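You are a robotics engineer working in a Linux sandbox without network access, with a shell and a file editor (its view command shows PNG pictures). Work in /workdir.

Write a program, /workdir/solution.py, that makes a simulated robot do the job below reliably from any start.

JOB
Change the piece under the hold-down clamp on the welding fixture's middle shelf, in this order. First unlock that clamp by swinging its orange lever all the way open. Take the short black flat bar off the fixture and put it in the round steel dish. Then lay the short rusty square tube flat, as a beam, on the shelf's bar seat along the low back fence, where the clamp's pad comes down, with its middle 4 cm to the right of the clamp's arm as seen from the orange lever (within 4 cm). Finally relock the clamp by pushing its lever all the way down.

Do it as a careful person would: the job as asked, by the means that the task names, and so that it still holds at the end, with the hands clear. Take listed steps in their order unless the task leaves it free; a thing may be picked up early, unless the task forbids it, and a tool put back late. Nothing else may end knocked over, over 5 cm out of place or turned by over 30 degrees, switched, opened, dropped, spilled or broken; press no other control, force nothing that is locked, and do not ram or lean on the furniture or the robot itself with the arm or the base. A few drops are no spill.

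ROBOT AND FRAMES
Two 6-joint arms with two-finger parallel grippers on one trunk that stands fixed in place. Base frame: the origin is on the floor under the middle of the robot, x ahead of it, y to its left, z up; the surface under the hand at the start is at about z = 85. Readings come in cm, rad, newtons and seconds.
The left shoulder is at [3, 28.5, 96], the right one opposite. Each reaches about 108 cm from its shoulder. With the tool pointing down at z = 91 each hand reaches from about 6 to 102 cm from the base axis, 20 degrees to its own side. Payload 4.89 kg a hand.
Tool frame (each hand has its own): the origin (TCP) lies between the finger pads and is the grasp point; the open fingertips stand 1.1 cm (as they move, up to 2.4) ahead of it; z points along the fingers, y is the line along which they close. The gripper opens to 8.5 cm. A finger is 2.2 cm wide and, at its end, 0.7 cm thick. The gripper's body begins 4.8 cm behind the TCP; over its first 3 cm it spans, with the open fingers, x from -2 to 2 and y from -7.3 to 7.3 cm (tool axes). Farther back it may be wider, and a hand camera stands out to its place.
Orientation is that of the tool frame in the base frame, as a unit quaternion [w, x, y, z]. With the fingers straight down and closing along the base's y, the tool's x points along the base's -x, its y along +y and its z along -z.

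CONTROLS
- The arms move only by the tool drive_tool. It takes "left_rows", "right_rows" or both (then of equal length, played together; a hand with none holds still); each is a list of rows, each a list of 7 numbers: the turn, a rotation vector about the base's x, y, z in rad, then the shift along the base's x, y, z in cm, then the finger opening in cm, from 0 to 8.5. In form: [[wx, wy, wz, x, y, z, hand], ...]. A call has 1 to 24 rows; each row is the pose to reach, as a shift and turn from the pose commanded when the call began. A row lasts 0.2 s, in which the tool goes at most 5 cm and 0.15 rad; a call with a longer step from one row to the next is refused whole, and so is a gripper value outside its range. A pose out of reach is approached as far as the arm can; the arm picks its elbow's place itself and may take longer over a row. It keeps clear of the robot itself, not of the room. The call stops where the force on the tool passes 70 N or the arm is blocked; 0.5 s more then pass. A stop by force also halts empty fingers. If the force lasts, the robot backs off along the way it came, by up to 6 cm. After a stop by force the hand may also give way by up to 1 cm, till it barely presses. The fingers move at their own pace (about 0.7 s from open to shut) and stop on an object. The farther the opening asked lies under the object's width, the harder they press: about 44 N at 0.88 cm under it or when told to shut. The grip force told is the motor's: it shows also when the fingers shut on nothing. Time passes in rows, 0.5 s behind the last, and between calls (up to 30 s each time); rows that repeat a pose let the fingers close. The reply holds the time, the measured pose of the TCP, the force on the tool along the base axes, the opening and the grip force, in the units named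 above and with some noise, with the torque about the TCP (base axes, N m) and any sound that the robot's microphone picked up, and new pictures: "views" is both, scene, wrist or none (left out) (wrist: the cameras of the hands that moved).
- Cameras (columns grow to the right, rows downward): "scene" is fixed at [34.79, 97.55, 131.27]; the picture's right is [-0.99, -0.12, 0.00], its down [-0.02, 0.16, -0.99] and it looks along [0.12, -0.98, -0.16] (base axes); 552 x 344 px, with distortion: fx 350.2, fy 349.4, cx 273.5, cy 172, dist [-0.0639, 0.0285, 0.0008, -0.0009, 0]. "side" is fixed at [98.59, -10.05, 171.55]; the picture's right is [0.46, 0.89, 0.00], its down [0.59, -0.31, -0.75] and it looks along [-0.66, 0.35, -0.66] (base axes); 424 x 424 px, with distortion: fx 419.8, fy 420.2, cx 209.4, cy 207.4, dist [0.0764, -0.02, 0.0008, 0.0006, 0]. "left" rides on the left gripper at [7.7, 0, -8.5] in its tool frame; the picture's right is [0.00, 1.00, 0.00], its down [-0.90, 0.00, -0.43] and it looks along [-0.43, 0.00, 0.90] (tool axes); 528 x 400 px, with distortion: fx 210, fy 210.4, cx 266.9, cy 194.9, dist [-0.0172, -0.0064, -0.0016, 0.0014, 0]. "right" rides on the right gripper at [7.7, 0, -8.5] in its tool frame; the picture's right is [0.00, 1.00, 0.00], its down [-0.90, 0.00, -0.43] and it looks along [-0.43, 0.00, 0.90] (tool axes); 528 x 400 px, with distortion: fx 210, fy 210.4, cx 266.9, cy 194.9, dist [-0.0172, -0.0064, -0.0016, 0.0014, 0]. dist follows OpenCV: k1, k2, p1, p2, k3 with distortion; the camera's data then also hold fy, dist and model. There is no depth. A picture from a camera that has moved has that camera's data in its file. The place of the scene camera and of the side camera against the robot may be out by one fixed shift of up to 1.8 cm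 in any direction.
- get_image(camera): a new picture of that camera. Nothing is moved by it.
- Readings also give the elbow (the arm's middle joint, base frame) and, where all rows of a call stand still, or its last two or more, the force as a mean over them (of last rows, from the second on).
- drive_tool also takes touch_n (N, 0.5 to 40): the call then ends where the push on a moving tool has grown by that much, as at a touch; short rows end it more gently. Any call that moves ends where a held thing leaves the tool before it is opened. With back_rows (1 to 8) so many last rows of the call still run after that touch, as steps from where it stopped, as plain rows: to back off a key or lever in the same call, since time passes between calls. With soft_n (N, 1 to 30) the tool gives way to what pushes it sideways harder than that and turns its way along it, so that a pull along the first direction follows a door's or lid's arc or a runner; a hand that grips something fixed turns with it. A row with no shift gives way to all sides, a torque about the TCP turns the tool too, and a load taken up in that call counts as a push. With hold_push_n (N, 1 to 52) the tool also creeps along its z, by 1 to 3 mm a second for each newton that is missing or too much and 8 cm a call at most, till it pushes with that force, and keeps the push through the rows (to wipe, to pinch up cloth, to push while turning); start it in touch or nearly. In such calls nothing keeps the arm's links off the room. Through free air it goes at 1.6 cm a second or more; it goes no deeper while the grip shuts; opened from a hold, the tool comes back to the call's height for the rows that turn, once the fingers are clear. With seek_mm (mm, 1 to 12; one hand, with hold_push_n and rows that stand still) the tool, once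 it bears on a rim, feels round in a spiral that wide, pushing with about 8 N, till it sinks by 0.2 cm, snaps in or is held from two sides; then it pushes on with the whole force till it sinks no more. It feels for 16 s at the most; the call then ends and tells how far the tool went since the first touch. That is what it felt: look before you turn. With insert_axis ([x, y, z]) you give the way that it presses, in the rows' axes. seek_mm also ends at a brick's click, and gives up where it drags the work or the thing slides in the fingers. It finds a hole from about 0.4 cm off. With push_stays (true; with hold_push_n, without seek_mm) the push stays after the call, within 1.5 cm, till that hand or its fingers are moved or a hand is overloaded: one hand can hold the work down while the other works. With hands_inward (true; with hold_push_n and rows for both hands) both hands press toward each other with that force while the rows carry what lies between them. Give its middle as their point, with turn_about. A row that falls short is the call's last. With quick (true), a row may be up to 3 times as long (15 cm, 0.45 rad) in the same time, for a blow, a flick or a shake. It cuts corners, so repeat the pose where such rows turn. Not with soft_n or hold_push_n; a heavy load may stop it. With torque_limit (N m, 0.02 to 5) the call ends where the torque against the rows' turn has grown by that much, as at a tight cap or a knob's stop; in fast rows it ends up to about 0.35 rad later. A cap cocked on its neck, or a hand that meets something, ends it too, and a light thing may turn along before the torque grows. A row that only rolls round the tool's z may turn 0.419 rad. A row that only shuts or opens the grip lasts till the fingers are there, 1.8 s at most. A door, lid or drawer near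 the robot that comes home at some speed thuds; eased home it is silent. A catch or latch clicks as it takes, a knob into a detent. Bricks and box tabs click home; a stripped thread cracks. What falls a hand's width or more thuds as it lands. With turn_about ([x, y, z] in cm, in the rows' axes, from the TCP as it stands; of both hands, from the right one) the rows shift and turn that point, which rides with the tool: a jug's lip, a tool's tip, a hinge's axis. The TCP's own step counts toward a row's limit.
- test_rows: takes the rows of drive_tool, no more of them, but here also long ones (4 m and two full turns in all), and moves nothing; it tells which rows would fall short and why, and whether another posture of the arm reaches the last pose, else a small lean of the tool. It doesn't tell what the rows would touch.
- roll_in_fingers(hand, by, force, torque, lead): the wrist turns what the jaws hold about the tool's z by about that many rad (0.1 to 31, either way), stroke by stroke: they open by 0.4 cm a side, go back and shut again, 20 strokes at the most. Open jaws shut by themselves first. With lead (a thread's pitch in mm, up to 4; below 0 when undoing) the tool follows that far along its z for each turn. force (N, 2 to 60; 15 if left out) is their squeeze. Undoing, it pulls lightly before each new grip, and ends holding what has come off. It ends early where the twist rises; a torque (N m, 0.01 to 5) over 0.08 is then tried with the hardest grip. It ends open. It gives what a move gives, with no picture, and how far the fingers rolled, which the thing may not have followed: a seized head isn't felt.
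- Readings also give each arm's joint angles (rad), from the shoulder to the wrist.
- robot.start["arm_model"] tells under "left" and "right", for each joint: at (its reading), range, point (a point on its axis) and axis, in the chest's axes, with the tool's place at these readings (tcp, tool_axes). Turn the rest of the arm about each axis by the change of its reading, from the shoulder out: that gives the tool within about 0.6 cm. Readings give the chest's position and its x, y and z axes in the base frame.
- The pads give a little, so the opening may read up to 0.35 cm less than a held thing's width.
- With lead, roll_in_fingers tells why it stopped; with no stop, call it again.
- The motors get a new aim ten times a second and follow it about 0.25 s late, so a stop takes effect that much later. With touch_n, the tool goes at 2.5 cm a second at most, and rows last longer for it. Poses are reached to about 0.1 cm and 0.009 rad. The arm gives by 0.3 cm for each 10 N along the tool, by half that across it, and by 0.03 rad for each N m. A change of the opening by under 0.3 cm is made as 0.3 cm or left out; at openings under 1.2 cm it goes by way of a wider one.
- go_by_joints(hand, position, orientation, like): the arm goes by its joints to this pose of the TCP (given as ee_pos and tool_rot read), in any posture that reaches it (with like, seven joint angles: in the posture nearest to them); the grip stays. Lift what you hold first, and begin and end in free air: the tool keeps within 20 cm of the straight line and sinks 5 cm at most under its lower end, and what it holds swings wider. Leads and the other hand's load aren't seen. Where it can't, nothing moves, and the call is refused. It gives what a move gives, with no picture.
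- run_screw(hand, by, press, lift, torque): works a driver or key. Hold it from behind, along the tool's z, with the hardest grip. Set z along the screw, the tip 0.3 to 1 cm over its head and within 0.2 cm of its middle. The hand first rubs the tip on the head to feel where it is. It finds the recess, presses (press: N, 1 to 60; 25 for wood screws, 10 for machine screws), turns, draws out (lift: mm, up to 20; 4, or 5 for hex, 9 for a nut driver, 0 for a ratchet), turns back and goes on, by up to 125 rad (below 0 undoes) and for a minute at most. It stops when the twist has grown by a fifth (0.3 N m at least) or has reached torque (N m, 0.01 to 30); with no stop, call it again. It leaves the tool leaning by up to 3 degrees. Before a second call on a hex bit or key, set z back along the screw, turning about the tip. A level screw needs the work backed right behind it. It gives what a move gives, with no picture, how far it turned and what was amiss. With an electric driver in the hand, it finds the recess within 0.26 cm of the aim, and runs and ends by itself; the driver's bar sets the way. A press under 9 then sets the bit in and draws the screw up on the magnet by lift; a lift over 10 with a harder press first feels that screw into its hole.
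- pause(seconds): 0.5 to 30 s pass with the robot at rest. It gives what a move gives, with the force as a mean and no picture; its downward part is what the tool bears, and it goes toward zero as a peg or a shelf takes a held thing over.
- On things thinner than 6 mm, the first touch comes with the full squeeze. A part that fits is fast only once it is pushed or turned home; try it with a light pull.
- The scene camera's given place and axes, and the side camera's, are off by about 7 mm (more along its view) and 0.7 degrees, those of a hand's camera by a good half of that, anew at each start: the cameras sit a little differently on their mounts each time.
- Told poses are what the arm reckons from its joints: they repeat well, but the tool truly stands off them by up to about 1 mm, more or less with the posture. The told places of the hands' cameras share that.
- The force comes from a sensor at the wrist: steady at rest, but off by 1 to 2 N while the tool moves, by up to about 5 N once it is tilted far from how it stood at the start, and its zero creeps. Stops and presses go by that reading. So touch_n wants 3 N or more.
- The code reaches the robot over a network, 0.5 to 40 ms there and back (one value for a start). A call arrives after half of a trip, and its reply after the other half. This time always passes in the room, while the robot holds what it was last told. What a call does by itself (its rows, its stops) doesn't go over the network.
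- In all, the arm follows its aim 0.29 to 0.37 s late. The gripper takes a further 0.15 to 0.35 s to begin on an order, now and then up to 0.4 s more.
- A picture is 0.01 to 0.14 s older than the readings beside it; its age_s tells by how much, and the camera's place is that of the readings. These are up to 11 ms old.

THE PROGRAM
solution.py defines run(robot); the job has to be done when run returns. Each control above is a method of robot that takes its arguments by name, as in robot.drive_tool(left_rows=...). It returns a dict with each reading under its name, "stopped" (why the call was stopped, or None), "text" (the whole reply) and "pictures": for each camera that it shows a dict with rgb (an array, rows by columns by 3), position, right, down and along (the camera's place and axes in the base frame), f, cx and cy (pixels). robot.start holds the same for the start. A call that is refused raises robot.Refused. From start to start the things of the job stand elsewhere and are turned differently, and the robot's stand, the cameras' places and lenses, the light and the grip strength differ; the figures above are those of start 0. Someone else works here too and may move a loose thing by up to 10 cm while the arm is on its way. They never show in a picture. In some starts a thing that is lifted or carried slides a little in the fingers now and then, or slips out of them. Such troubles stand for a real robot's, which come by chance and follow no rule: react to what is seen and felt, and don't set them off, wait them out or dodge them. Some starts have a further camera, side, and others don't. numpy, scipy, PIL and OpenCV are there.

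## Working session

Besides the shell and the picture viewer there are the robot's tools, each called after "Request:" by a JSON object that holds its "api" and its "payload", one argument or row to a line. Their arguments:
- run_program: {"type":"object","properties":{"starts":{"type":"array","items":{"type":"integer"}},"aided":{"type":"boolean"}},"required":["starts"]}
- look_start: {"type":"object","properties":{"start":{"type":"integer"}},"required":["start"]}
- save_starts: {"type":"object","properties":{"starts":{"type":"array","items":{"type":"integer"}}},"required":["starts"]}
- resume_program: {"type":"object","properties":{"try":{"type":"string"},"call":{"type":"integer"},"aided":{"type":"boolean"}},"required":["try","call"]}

Start 0 reads:
clock: 0.0
left_ee_pos: [31.53, 22.58, 136.47]
left_tool_rot: [0.0, 0.0, 1.0, 0.0]
left_ft_force: [0.0, 0.0, 0.0]
left_torque: [0.0, 0.0, 0.0]
left_grip_width: 8.52
left_finger_force: 0.1
left_joint angles: [0.22, -0.284, 0.0, 1.199, 0.916, 1.571, 0.22]
left_elbow: [-5.8, 43.9, 136.81]
right_ee_pos: [38.03, -7.96, 136.53]
right_tool_rot: [0.001, 0.001, 1.0, 0.002]
right_ft_force: [0.0, 0.0, 0.0]
right_torque: [0.0, 0.0, 0.0]
right_grip_width: 8.52
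right_finger_force: 0.0
right_joint angles: [0.524, 0.058, 0.0, 0.909, 0.97, 1.569, 0.525]
right_elbow: [7.7, -40.18, 138.4]
chest position: [-0.01, -0.01, 95.99]
chest axes: [[1.0, -0.0002, 0.0], [0.0002, 1.0, 0.0], [0.0, 0.0, 1.0]]
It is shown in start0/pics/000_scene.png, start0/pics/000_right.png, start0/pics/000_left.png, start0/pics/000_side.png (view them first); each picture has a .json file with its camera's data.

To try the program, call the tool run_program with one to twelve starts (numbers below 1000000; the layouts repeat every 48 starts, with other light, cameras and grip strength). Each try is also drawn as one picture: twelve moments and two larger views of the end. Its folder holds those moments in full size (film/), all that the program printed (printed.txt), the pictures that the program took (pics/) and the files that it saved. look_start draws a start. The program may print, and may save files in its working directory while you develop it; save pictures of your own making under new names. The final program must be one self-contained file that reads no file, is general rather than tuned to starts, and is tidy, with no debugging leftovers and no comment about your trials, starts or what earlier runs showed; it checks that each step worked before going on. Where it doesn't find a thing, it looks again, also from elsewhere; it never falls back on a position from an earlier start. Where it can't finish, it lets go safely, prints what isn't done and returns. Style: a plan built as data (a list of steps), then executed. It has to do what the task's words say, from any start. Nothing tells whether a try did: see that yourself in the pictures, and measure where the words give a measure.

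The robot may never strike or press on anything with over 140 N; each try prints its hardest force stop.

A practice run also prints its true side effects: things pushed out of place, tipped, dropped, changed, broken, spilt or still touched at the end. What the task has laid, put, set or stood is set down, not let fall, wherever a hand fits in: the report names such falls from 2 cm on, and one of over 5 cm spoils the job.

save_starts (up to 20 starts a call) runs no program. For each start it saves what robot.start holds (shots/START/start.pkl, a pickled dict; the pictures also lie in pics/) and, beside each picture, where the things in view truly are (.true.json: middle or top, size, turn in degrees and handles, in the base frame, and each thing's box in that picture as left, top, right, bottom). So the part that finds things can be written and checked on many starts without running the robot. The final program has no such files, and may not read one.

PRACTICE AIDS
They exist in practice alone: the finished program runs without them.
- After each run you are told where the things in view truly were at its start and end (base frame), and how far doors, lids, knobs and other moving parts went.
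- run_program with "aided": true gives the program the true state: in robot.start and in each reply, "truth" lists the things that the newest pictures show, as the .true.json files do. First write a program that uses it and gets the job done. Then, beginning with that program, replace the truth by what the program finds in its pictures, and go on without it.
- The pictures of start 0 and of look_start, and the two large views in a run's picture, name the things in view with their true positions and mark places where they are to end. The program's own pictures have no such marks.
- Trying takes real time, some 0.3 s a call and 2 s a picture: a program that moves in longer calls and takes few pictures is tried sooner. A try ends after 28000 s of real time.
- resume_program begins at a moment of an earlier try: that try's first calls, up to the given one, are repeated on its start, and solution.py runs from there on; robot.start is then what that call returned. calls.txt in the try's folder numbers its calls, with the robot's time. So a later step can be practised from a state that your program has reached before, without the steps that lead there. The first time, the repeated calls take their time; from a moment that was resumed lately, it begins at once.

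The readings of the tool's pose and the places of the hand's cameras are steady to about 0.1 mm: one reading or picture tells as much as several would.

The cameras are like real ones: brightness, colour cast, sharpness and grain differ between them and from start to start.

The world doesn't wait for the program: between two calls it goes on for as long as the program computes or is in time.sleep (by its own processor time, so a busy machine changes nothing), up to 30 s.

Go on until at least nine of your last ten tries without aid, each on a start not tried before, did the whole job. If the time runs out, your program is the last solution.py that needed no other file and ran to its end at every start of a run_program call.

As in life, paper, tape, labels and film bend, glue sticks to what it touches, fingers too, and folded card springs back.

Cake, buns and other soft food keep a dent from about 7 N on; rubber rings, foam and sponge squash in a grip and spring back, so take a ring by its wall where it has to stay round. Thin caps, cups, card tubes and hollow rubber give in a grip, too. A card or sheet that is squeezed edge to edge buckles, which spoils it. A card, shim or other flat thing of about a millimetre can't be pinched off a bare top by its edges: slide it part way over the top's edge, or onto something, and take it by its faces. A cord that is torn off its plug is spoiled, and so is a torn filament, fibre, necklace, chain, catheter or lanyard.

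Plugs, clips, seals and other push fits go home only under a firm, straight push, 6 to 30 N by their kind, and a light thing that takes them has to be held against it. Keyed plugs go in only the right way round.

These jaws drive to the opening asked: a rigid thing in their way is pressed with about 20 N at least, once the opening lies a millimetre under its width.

```bash
cd /workdir; ls -laR . | head -50; cat start0/pics/*.json
```

```text
.:
total 16
drwxr-xr-x  4 agent agent 4096 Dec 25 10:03 .
drwxr-xr-x 22 root  root  4096 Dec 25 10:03 ..
drwxr-xr-x  2 agent agent 4096 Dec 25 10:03 pics
drwxr-xr-x  3 agent agent 4096 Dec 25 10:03 start0

./pics:
total 8
drwxr-xr-x 2 agent agent 4096 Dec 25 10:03 .
drwxr-xr-x 4 agent agent 4096 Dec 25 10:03 ..

./start0:
total 12
drwxr-xr-x 3 agent agent 4096 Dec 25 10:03 .
drwxr-xr-x 4 agent agent 4096 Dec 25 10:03 ..
drwxr-xr-x 2 agent agent 4096 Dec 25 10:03 pics

./start0/pics:
total 1136
drwxr-xr-x 2 agent agent   4096 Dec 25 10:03 .
drwxr-xr-x 3 agent agent   4096 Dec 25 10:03 ..
-rw-r--r-- 1 agent agent    273 Jan  1  1970 000_left.json
-rw-r--r-- 1 agent agent 307862 Jan  1  1970 000_left.png
-rw-r--r-- 1 agent agent    269 Jan  1  1970 000_right.json
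-rw-r--r-- 1 agent agent 259927 Jan  1  1970 000_right.png
-rw-r--r-- 1 agent agent    273 Jan  1  1970 000_scene.json
-rw-r--r-- 1 agent agent 261141 Jan  1  1970 000_scene.png
-rw-r--r-- 1 agent agent    269 Jan  1  1970 000_side.json
-rw-r--r-- 1 agent agent 299926 Jan  1  1970 000_side.png
{"position": [23.86, 22.61, 144.97], "right": [0.0014, 1.0, 0.0007], "down": [0.9027, -0.0016, 0.4302], "along": [0.4302, 0.0001, -0.9027], "f": 210.0, "cx": 266.9, "cy": 194.9, "fy": 210.4, "dist": [-0.0172, -0.0064, -0.0016, 0.0014, 0], "model": "radial", "age_s": 0.124}{"position": [30.31, -8.0, 145.07], "right": [0.0026, 1.0, 0.0039], "down": [0.902, -0.004, 0.4318], "along": [0.4318, 0.0024, -0.902], "f": 210.0, "cx": 266.9, "cy": 194.9, "fy": 210.4, "dist": [-0.0172, -0.0064, -0.0016, 0.0014, 0], "model": "radial", "age_s": 0.123}{"position": [34.79, 97.55, 131.27], "right": [-0.9922, -0.125, 0.0], "down": [-0.02, 0.1586, -0.9871], "along": [0.1234, -0.9794, -0.1598], "f": 350.2, "cx": 273.5, "cy": 172.0, "fy": 349.4, "dist": [-0.0639, 0.0285, 0.0008, -0.0009, 0], "model": "radial", "age_s": 0.111}{"position": [98.59, -10.05, 171.55], "right": [0.4638, 0.886, 0.0], "down": [0.5856, -0.3065, -0.7504], "along": [-0.6648, 0.348, -0.661], "f": 419.8, "cx": 209.4, "cy": 207.4, "fy": 420.2, "dist": [0.0764, -0.02, 0.0008, 0.0006, 0], "model": "radial", "age_s": 0.114}
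```

View /workdir/start0/pics/000_scene.png

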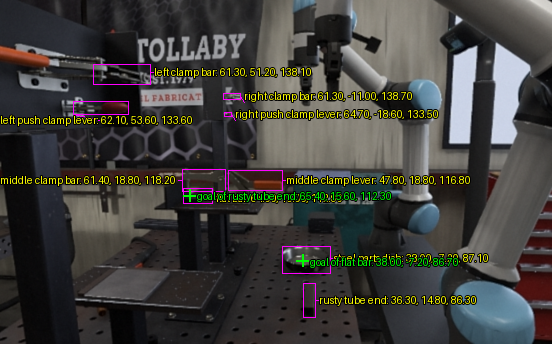

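View /workdir/start0/pics/000_right.png

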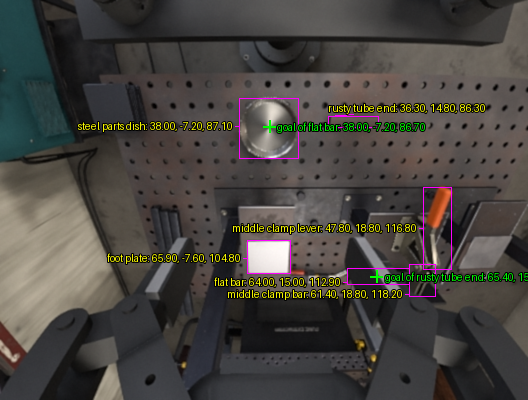

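View /workdir/start0/pics/000_left.png

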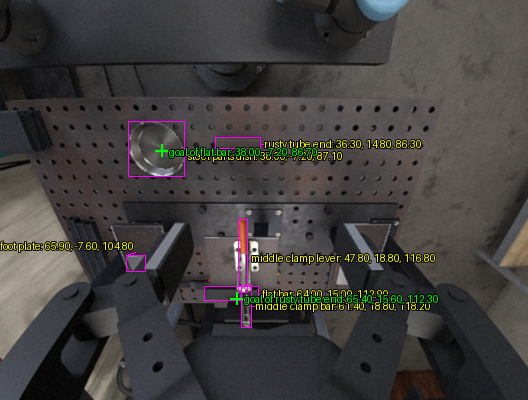

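View /workdir/start0/pics/000_side.png

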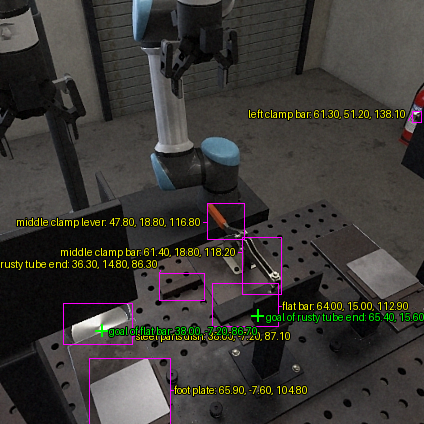

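Request:
{"api": "save_starts", "payload": {
  "starts": [0,1,2,3,4,5,6,7,8,9,10,11,12,13,14,15,16,17,18,19]
}}

```text
shots/0: start.pkl, pics/000_scene.true.json, pics/000_right.true.json, pics/000_left.true.json, pics/000_side.true.json
shots/1: start.pkl, pics/000_scene.true.json, pics/000_right.true.json, pics/000_left.true.json, pics/000_side.true.json
shots/2: start.pkl, pics/000_scene.true.json, pics/000_right.true.json, pics/000_left.true.json, pics/000_side.true.json
shots/3: start.pkl, pics/000_scene.true.json, pics/000_right.true.json, pics/000_left.true.json, pics/000_side.true.json
shots/4: start.pkl, pics/000_scene.true.json, pics/000_right.true.json, pics/000_left.true.json, pics/000_side.true.json
shots/5: start.pkl, pics/000_scene.true.json, pics/000_right.true.json, pics/000_left.true.json, pics/000_side.true.json
shots/6: start.pkl, pics/000_scene.true.json, pics/000_right.true.json, pics/000_left.true.json, pics/000_side.true.json
shots/7: start.pkl, pics/000_scene.true.json, pics/000_right.true.json, pics/000_left.true.json, pics/000_side.true.json
shots/8: start.pkl, pics/000_scene.true.json, pics/000_right.true.json, pics/000_left.true.json, pics/000_side.true.json
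shots/9: start.pkl, pics/000_scene.true.json, pics/000_right.true.json, pics/000_left.true.json, pics/000_side.true.json
shots/10: start.pkl, pics/000_scene.true.json, pics/000_right.true.json, pics/000_left.true.json, pics/000_side.true.json
shots/11: start.pkl, pics/000_scene.true.json, pics/000_right.true.json, pics/000_left.true.json, pics/000_side.true.json
shots/12: start.pkl, pics/000_scene.true.json, pics/000_right.true.json, pics/000_left.true.json, pics/000_side.true.json
shots/13: start.pkl, pics/000_scene.true.json, pics/000_right.true.json, pics/000_left.true.json, pics/000_side.true.json
shots/14: start.pkl, pics/000_scene.true.json, pics/000_right.true.json, pics/000_left.true.json, pics/000_side.true.json
shots/15: start.pkl, pics/000_scene.true.json, pics/000_right.true.json, pics/000_left.true.json, pics/000_side.true.json
shots/16: start.pkl, pics/000_scene.true.json, pics/000_right.true.json, pics/000_left.true.json, pics/000_side.true.json
shots/17: start.pkl, pics/000_scene.true.json, pics/000_right.true.json, pics/000_left.true.json, pics/000_side.true.json
shots/18: start.pkl, pics/000_scene.true.json, pics/000_right.true.json, pics/000_left.true.json, pics/000_side.true.json
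shots/19: start.pkl, pics/000_scene.true.json, pics/000_right.true.json, pics/000_left.true.json, pics/000_side.true.json
```

Request:
{"api": "save_starts", "payload": {
  "starts": [20,21,22,23,24,25,26,27,28,29,30,31,32,33,34,35,36,37,38,39]
}}

```text
shots/20: start.pkl, pics/000_scene.true.json, pics/000_right.true.json, pics/000_left.true.json, pics/000_side.true.json
shots/21: start.pkl, pics/000_scene.true.json, pics/000_right.true.json, pics/000_left.true.json, pics/000_side.true.json
shots/22: start.pkl, pics/000_scene.true.json, pics/000_right.true.json, pics/000_left.true.json, pics/000_side.true.json
shots/23: start.pkl, pics/000_scene.true.json, pics/000_right.true.json, pics/000_left.true.json, pics/000_side.true.json
shots/24: start.pkl, pics/000_scene.true.json, pics/000_right.true.json, pics/000_left.true.json, pics/000_side.true.json
shots/25: start.pkl, pics/000_scene.true.json, pics/000_right.true.json, pics/000_left.true.json, pics/000_side.true.json
shots/26: start.pkl, pics/000_scene.true.json, pics/000_right.true.json, pics/000_left.true.json, pics/000_side.true.json
shots/27: start.pkl, pics/000_scene.true.json, pics/000_right.true.json, pics/000_left.true.json, pics/000_side.true.json
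shots/28: start.pkl, pics/000_scene.true.json, pics/000_right.true.json, pics/000_left.true.json, pics/000_side.true.json
shots/29: start.pkl, pics/000_scene.true.json, pics/000_right.true.json, pics/000_left.true.json, pics/000_side.true.json
shots/30: start.pkl, pics/000_scene.true.json, pics/000_right.true.json, pics/000_left.true.json, pics/000_side.true.json
shots/31: start.pkl, pics/000_scene.true.json, pics/000_right.true.json, pics/000_left.true.json, pics/000_side.true.json
shots/32: start.pkl, pics/000_scene.true.json, pics/000_right.true.json, pics/000_left.true.json, pics/000_side.true.json
shots/33: start.pkl, pics/000_scene.true.json, pics/000_right.true.json, pics/000_left.true.json, pics/000_side.true.json
shots/34: start.pkl, pics/000_scene.true.json, pics/000_right.true.json, pics/000_left.true.json, pics/000_side.true.json
shots/35: start.pkl, pics/000_scene.true.json, pics/000_right.true.json, pics/000_left.true.json, pics/000_side.true.json
shots/36: start.pkl, pics/000_scene.true.json, pics/000_right.true.json, pics/000_left.true.json, pics/000_side.true.json
shots/37: start.pkl, pics/000_scene.true.json, pics/000_right.true.json, pics/000_left.true.json, pics/000_side.true.json
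shots/38: start.pkl, pics/000_scene.true.json, pics/000_right.true.json, pics/000_left.true.json, pics/000_side.true.json
shots/39: start.pkl, pics/000_scene.true.json, pics/000_right.true.json, pics/000_left.true.json, pics/000_side.true.json
```

```bash
cd /workdir; ls -R shots/0; for c in scene right left side; do echo $c; cat shots/0/pics/000_$c.true.json; echo; done; python3 -c "
import pickle
d=pickle.load(open('shots/0/start.pkl','rb'))
for k,v in d.items():
    if k=='pictures':
        for c,p in v.items(): print(c,{a:(b if a!='rgb' else b.shape) for a,b in p.items()})
    else: print(k,v)
"; nproc; free -g; python3 -c "import cv2,scipy,numpy;print(cv2.__version__,scipy.__version__,numpy.__version__)"; pip list 2>/dev/null
```

```text
shots/0:
pics
start.pkl

shots/0/pics:
000_left.json
000_left.png
000_left.true.json
000_right.json
000_right.png
000_right.true.json
000_scene.json
000_scene.png
000_scene.true.json
000_side.json
000_side.png
000_side.true.json
scene
{"time_s": 0.0, "things": [{"name": "middle clamp lever", "centre": [47.8, 18.8, 116.8], "handles": [[45.4, 18.8, 116.4]], "moves": "turns", "axis": [0.0, 1.0, 0.0], "pivot": [54.9, 18.8, 119.1], "now": -0.0, "shut_open": [0.0, 58.0], "box": [228, 170, 282, 190]}, {"name": "flat bar", "centre": [64.0, 15.0, 112.9], "size": [12.0, 3.2, 1.2], "yaw": -90.0, "tilt": 0, "foot_top_z": [112.3, 113.5], "box": [183, 188, 212, 203]}, {"name": "steel parts dish", "centre": [38.0, -7.2, 87.1], "size": [15.0, 14.6, 4.2], "yaw": -80.0, "tilt": 0, "foot_top_z": [85.0, 89.2], "box": [282, 246, 330, 273]}, {"name": "rusty tube end", "centre": [36.3, 14.8, 86.3], "size": [12.0, 2.5, 2.5], "yaw": -91.0, "tilt": 0, "foot_top_z": [85.0, 87.5], "box": [303, 283, 315, 317]}, {"name": "crossbar seat", "top": [65.4, 20.1, 112.3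], "size": [50.4, 2.8], "yaw": -90.0}, {"name": "right clamp bar", "centre": [61.3, -11.0, 138.7], "moves": "turns", "axis": [0.0, 0.0, 1.0], "pivot": [61.9, -15.5, 138.7], "now": 0.0, "shut_open": [-1.0, 82.0], "box": [223, 93, 240, 99]}, {"name": "right push clamp lever", "centre": [64.7, -18.6, 133.5], "handles": [[64.5, -19.4, 133.5]], "moves": "turns", "axis": [0.0, 0.0, -1.0], "pivot": [65.6, -14.9, 133.5], "now": 0.0, "shut_open": [0.0, 98.0], "box": [224, 112, 231, 116]}, {"name": "middle clamp bar", "centre": [61.4, 18.8, 118.2], "moves": "turns", "axis": [0.0, -1.0, 0.0], "pivot": [56.8, 18.8, 117.7], "now": -0.0, "shut_open": [-1.0, 82.0], "box": [182, 169, 225, 191]}, {"name": "left clamp bar", "centre": [61.3, 51.2, 138.1], "moves": "turns", "axis": [0.0, 0.0, -1.0], "pivot": [61.9, 55.7, 138.1], "now": 0.0, "shut_open": [-1.0, 82.0], "box": [93, 64, 150, 84]}, {"name": "foot plate", "centre": [65.9, -7.6, 104.8], "size": [10.0, 10.0, 0.6], "yaw": -90.0, "tilt": 0, "foot_top_z": [104.5, 105.1]}, {"name": "left push clamp lever", "centre": [62.1, 53.6, 133.6], "handles": [[61.3, 53.4, 133.6]], "moves": "turns", "axis": [0.0, 0.0, 1.0], "pivot": [65.6, 55.1, 133.6], "now": 98.0, "shut_open": [0.0, 98.0], "box": [73, 101, 128, 114]}]}
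right
{"time_s": 0.0, "things": [{"name": "middle clamp lever", "centre": [47.8, 18.8, 116.8], "handles": [[45.4, 18.8, 116.4]], "moves": "turns", "axis": [0.0, 1.0, 0.0], "pivot": [54.9, 18.8, 119.1], "now": -0.0, "shut_open": [0.0, 58.0], "box": [423, 187, 451, 269]}, {"name": "flat bar", "centre": [64.0, 15.0, 112.9], "size": [12.0, 3.2, 1.2], "yaw": -90.0, "tilt": 0, "foot_top_z": [112.3, 113.5], "box": [347, 268, 409, 284]}, {"name": "steel parts dish", "centre": [38.0, -7.2, 87.1], "size": [15.0, 14.6, 4.2], "yaw": -80.0, "tilt": 0, "foot_top_z": [85.0, 89.2], "box": [239, 98, 298, 158]}, {"name": "rusty tube end", "centre": [36.3, 14.8, 86.3], "size": [12.0, 2.5, 2.5], "yaw": -91.0, "tilt": 0, "foot_top_z": [85.0, 87.5], "box": [328, 116, 378, 127]}, {"name": "crossbar seat", "top": [65.4, 20.1, 112.3], "size": [50.4, 2.8], "yaw": -90.0}, {"name": "right clamp bar", "centre": [61.3, -11.0, 138.7], "moves": "turns", "axis": [0.0, 0.0, 1.0], "pivot": [61.9, -15.5, 138.7], "now": 0.0, "shut_open": [-1.0, 82.0]}, {"name": "right push clamp lever", "centre": [64.7, -18.6, 133.5], "handles": [[64.5, -19.4, 133.5]], "moves": "turns", "axis": [0.0, 0.0, -1.0], "pivot": [65.6, -14.9, 133.5], "now": 0.0, "shut_open": [0.0, 98.0]}, {"name": "middle clamp bar", "centre": [61.4, 18.8, 118.2], "moves": "turns", "axis": [0.0, -1.0, 0.0], "pivot": [56.8, 18.8, 117.7], "now": -0.0, "shut_open": [-1.0, 82.0], "box": [409, 264, 435, 296]}, {"name": "left clamp bar", "centre": [61.3, 51.2, 138.1], "moves": "turns", "axis": [0.0, 0.0, -1.0], "pivot": [61.9, 55.7, 138.1], "now": 0.0, "shut_open": [-1.0, 82.0]}, {"name": "foot plate", "centre": [65.9, -7.6, 104.8], "size": [10.0, 10.0, 0.6], "yaw": -90.0, "tilt": 0, "foot_top_z": [104.5, 105.1], "box": [247, 240, 290, 273]}, {"name": "left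 push clamp lever", "centre": [62.1, 53.6, 133.6], "handles": [[61.3, 53.4, 133.6]], "moves": "turns", "axis": [0.0, 0.0, 1.0], "pivot": [65.6, 55.1, 133.6], "now": 98.0, "shut_open": [0.0, 98.0]}]}
left
{"time_s": 0.0, "things": [{"name": "middle clamp lever", "centre": [47.8, 18.8, 116.8], "handles": [[45.4, 18.8, 116.4]], "moves": "turns", "axis": [0.0, 1.0, 0.0], "pivot": [54.9, 18.8, 119.1], "now": -0.0, "shut_open": [0.0, 58.0], "box": [238, 219, 247, 292]}, {"name": "flat bar", "centre": [64.0, 15.0, 112.9], "size": [12.0, 3.2, 1.2], "yaw": -90.0, "tilt": 0, "foot_top_z": [112.3, 113.5], "box": [204, 286, 258, 300]}, {"name": "steel parts dish", "centre": [38.0, -7.2, 87.1], "size": [15.0, 14.6, 4.2], "yaw": -80.0, "tilt": 0, "foot_top_z": [85.0, 89.2], "box": [128, 121, 184, 176]}, {"name": "rusty tube end", "centre": [36.3, 14.8, 86.3], "size": [12.0, 2.5, 2.5], "yaw": -91.0, "tilt": 0, "foot_top_z": [85.0, 87.5], "box": [215, 137, 260, 148]}, {"name": "crossbar seat", "top": [65.4, 20.1, 112.3], "size": [50.4, 2.8], "yaw": -90.0}, {"name": "right clamp bar", "centre": [61.3, -11.0, 138.7], "moves": "turns", "axis": [0.0, 0.0, 1.0], "pivot": [61.9, -15.5, 138.7], "now": 0.0, "shut_open": [-1.0, 82.0]}, {"name": "right push clamp lever", "centre": [64.7, -18.6, 133.5], "handles": [[64.5, -19.4, 133.5]], "moves": "turns", "axis": [0.0, 0.0, -1.0], "pivot": [65.6, -14.9, 133.5], "now": 0.0, "shut_open": [0.0, 98.0]}, {"name": "middle clamp bar", "centre": [61.4, 18.8, 118.2], "moves": "turns", "axis": [0.0, -1.0, 0.0], "pivot": [56.8, 18.8, 117.7], "now": -0.0, "shut_open": [-1.0, 82.0], "box": [241, 284, 251, 327]}, {"name": "left clamp bar", "centre": [61.3, 51.2, 138.1], "moves": "turns", "axis": [0.0, 0.0, -1.0], "pivot": [61.9, 55.7, 138.1], "now": 0.0, "shut_open":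 [-1.0, 82.0]}, {"name": "foot plate", "centre": [65.9, -7.6, 104.8], "size": [10.0, 10.0, 0.6], "yaw": -90.0, "tilt": 0, "foot_top_z": [104.5, 105.1], "box": [126, 255, 145, 271]}, {"name": "left push clamp lever", "centre": [62.1, 53.6, 133.6], "handles": [[61.3, 53.4, 133.6]], "moves": "turns", "axis": [0.0, 0.0, 1.0], "pivot": [65.6, 55.1, 133.6], "now": 98.0, "shut_open": [0.0, 98.0]}]}
side
{"time_s": 0.0, "things": [{"name": "middle clamp lever", "centre": [47.8, 18.8, 116.8], "handles": [[45.4, 18.8, 116.4]], "moves": "turns", "axis": [0.0, 1.0, 0.0], "pivot": [54.9, 18.8, 119.1], "now": -0.0, "shut_open": [0.0, 58.0], "box": [207, 203, 244, 239]}, {"name": "flat bar", "centre": [64.0, 15.0, 112.9], "size": [12.0, 3.2, 1.2], "yaw": -90.0, "tilt": 0, "foot_top_z": [112.3, 113.5], "box": [212, 283, 278, 326]}, {"name": "steel parts dish", "centre": [38.0, -7.2, 87.1], "size": [15.0, 14.6, 4.2], "yaw": -80.0, "tilt": 0, "foot_top_z": [85.0, 89.2], "box": [63, 303, 132, 344]}, {"name": "rusty tube end", "centre": [36.3, 14.8, 86.3], "size": [12.0, 2.5, 2.5], "yaw": -91.0, "tilt": 0, "foot_top_z": [85.0, 87.5], "box": [159, 273, 204, 300]}, {"name": "crossbar seat", "top": [65.4, 20.1, 112.3], "size": [50.4, 2.8], "yaw": -90.0}, {"name": "right clamp bar", "centre": [61.3, -11.0, 138.7], "moves": "turns", "axis": [0.0, 0.0, 1.0], "pivot": [61.9, -15.5, 138.7], "now": 0.0, "shut_open": [-1.0, 82.0]}, {"name": "right push clamp lever", "centre": [64.7, -18.6, 133.5], "handles": [[64.5, -19.4, 133.5]], "moves": "turns", "axis": [0.0, 0.0, -1.0], "pivot": [65.6, -14.9, 133.5], "now": 0.0, "shut_open": [0.0, 98.0]}, {"name": "middle clamp bar", "centre": [61.4, 18.8, 118.2], "moves": "turns", "axis": [0.0, -1.0, 0.0], "pivot": [56.8, 18.8, 117.7], "now": -0.0, "shut_open":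 [-1.0, 82.0], "box": [242, 237, 281, 294]}, {"name": "left clamp bar", "centre": [61.3, 51.2, 138.1], "moves": "turns", "axis": [0.0, 0.0, -1.0], "pivot": [61.9, 55.7, 138.1], "now": 0.0, "shut_open": [-1.0, 82.0], "box": [412, 111, 421, 122]}, {"name": "foot plate", "centre": [65.9, -7.6, 104.8], "size": [10.0, 10.0, 0.6], "yaw": -90.0, "tilt": 0, "foot_top_z": [104.5, 105.1], "box": [89, 358, 170, 427]}, {"name": "left push clamp lever", "centre": [62.1, 53.6, 133.6], "handles": [[61.3, 53.4, 133.6]], "moves": "turns", "axis": [0.0, 0.0, 1.0], "pivot": [65.6, 55.1, 133.6], "now": 98.0, "shut_open": [0.0, 98.0]}]}
stopped None
text clock: 0.0
left_ee_pos: [31.53, 22.58, 136.47]
left_tool_rot: [0.0, 0.0, 1.0, 0.0]
left_ft_force: [0.0, 0.0, 0.0]
left_torque: [0.0, 0.0, 0.0]
left_grip_width: 8.52
left_finger_force: 0.1
left_joint angles: [0.22, -0.284, 0.0, 1.199, 0.916, 1.571, 0.22]
left_elbow: [-5.8, 43.9, 136.81]
right_ee_pos: [38.03, -7.96, 136.53]
right_tool_rot: [0.001, 0.001, 1.0, 0.002]
right_ft_force: [0.0, 0.0, 0.0]
right_torque: [0.0, 0.0, 0.0]
right_grip_width: 8.52
right_finger_force: 0.0
right_joint angles: [0.524, 0.058, 0.0, 0.909, 0.97, 1.569, 0.525]
right_elbow: [7.7, -40.18, 138.4]
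chest position: [-0.01, -0.01, 95.99]
chest axes: [[1.0, -0.0002, 0.0], [0.0002, 1.0, 0.0], [0.0, 0.0, 1.0]]
clock 0.0
left_ee_pos [31.53, 22.58, 136.47]
left_tool_rot [0.0, 0.0, 1.0, 0.0]
left_ft_force [0.0, 0.0, 0.0]
left_torque [0.0, 0.0, 0.0]
left_grip_width 8.52
left_finger_force 0.1
left_joint angles [0.22, -0.284, 0.0, 1.199, 0.916, 1.571, 0.22]
left_elbow [-5.8, 43.9, 136.81]
right_ee_pos [38.03, -7.96, 136.53]
right_tool_rot [0.001, 0.001, 1.0, 0.002]
right_ft_force [0.0, 0.0, 0.0]
right_torque [0.0, 0.0, 0.0]
right_grip_width 8.52
right_finger_force 0.0
right_joint angles [0.524, 0.058, 0.0, 0.909, 0.97, 1.569, 0.525]
right_elbow [7.7, -40.18, 138.4]
chest position [-0.01, -0.01, 95.99]
chest axes [[1.0, -0.0002, 0.0], [0.0002, 1.0, 0.0], [0.0, 0.0, 1.0]]
scene {'position': array([ 34.79,  97.55, 131.27]), 'right': array([-0.9922, -0.125 ,  0.    ]), 'down': array([-0.02  ,  0.1586, -0.9871]), 'along': array([ 0.1234, -0.9794, -0.1598]), 'f': 350.2, 'cx': 273.5, 'cy': 172.0, 'fy': 349.4, 'dist': array([-0.0639,  0.0285,  0.0008, -0.0009,  0.    ]), 'model': 'radial', 'age_s': 0.111, 'rgb': (344, 552, 3)}
right {'position': array([ 30.31,  -8.  , 145.07]), 'right': array([0.0026, 1.    , 0.0039]), 'down': array([ 0.902 , -0.004 ,  0.4318]), 'along': array([ 0.4318,  0.0024, -0.902 ]), 'f': 210.0, 'cx': 266.9, 'cy': 194.9, 'fy': 210.4, 'dist': array([-0.0172, -0.0064, -0.0016,  0.0014,  0.    ]), 'model': 'radial', 'age_s': 0.123, 'rgb': (400, 528, 3)}
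left {'position': array([ 23.86,  22.61, 144.97]), 'right': array([1.4e-03, 1.0e+00, 7.0e-04]), 'down': array([ 0.9027, -0.0016,  0.4302]), 'along': array([ 4.302e-01,  1.000e-04, -9.027e-01]), 'f': 210.0, 'cx': 266.9, 'cy': 194.9, 'fy': 210.4, 'dist': array([-0.0172, -0.0064, -0.0016,  0.0014,  0.    ]), 'model': 'radial', 'age_s': 0.124, 'rgb': (400, 528, 3)}
side {'position': array([ 98.59, -10.05, 171.55]), 'right': array([0.4638, 0.886 , 0.    ]), 'down': array([ 0.5856, -0.3065, -0.7504]), 'along': array([-0.6648,  0.348 , -0.661 ]), 'f': 419.8, 'cx': 209.4, 'cy': 207.4, 'fy': 420.2, 'dist': array([ 0.0764, -0.02  ,  0.0008,  0.0006,  0.    ]), 'model': 'radial', 'age_s': 0.114, 'rgb': (424, 424, 3)}
arm_model {'left': {'at': [0.21921, -0.28466, 0.0, 1.19974, 0.9156, 1.57097, 0.21939], 'range': [[-2.96706, 2.96706], [-1.65806, 1.95477], [0.0, 0.0], [0.03491, 2.86234], [-1.15192, 4.76475], [-2.96706, 2.96706], [-3.05433, 3.05433]], 'point': [[6.0, 42.0, 0.0], [3.0, 28.53, 0.0], [3.0, 28.53, 0.0], [-5.8, 43.91, 40.79], [24.52, 37.16, 64.69], [21.76, 24.76, 64.69], [31.53, 22.59, 54.7]], 'axis': [[0.0, 0.0, -1.0], [0.2174, 0.9761, 0.0], [0.0, 0.0, 0.0], [0.2174, 0.9761, 0.0], [-0.2174, -0.9761, 0.0], [0.9761, -0.2174, 0.0006], [-0.0006, 0.0, 1.0]], 'slides': [False, False, False, False, False, False, False], 'tcp': [31.54, 22.59, 40.49], 'tool_axes': [[-1.0, -0.0001, -0.0006], [-0.0001, 1.0, 0.0], [0.0006, 0.0, -1.0]]}, 'right': {'at': [0.52447, 0.05707, 0.0, 0.90949, 0.96953, 1.5694, 0.52517], 'range': [[-2.96706, 2.96706], [-1.65806, 1.95477], [0.0, 0.0], [0.03491, 2.86234], [-1.15192, 4.76475], [-2.96706, 2.96706], [-3.05433, 3.05433]], 'point': [[6.0, -42.0, 0.0], [-0.91, -30.05, 0.0], [-0.91, -30.05, 0.0], [7.75, -40.18, 42.43], [35.67, -24.03, 64.7], [29.31, -13.03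, 64.7], [37.99, -8.0, 54.73]], 'axis': [[0.0, 0.0, 1.0], [-0.5007, 0.8656, 0.0], [0.0, 0.0, 0.0], [-0.5007, 0.8656, 0.0], [0.5007, -0.8656, 0.0], [-0.8656, -0.5007, -0.0031], [0.002, 0.0027, -1.0]], 'slides': [False, False, False, False, False, False, False], 'tcp': [38.02, -7.96, 40.53], 'tool_axes': [[-1.0, 0.0008, -0.002], [0.0008, 1.0, 0.0027], [0.002, 0.0027, -1.0]]}}
2
               total        used        free      shared  buff/cache   available
Mem:               3           0           3           0           0           3
Swap:              0           0           0
4.12.0 1.16.1 2.3.5
```

Request:
{"api": "save_starts", "payload": {
  "starts": [40,41,42,43,44,45,46,47,48,49,50,51,96,97]
}}

```text
shots/40: start.pkl, pics/000_scene.true.json, pics/000_right.true.json, pics/000_left.true.json, pics/000_side.true.json
shots/41: start.pkl, pics/000_scene.true.json, pics/000_right.true.json, pics/000_left.true.json, pics/000_side.true.json
shots/42: start.pkl, pics/000_scene.true.json, pics/000_right.true.json, pics/000_left.true.json, pics/000_side.true.json
shots/43: start.pkl, pics/000_scene.true.json, pics/000_right.true.json, pics/000_left.true.json, pics/000_side.true.json
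shots/44: start.pkl, pics/000_scene.true.json, pics/000_right.true.json, pics/000_left.true.json, pics/000_side.true.json
shots/45: start.pkl, pics/000_scene.true.json, pics/000_right.true.json, pics/000_left.true.json, pics/000_side.true.json
shots/46: start.pkl, pics/000_scene.true.json, pics/000_right.true.json, pics/000_left.true.json, pics/000_side.true.json
shots/47: start.pkl, pics/000_scene.true.json, pics/000_right.true.json, pics/000_left.true.json, pics/000_side.true.json
shots/48: start.pkl, pics/000_scene.true.json, pics/000_right.true.json, pics/000_left.true.json, pics/000_side.true.json
shots/49: start.pkl, pics/000_scene.true.json, pics/000_right.true.json, pics/000_left.true.json, pics/000_side.true.json
shots/50: start.pkl, pics/000_scene.true.json, pics/000_right.true.json, pics/000_left.true.json, pics/000_side.true.json
shots/51: start.pkl, pics/000_scene.true.json, pics/000_right.true.json, pics/000_left.true.json, pics/000_side.true.json
shots/96: start.pkl, pics/000_scene.true.json, pics/000_right.true.json, pics/000_left.true.json, pics/000_side.true.json
shots/97: start.pkl, pics/000_scene.true.json, pics/000_right.true.json, pics/000_left.true.json, pics/000_side.true.json
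```

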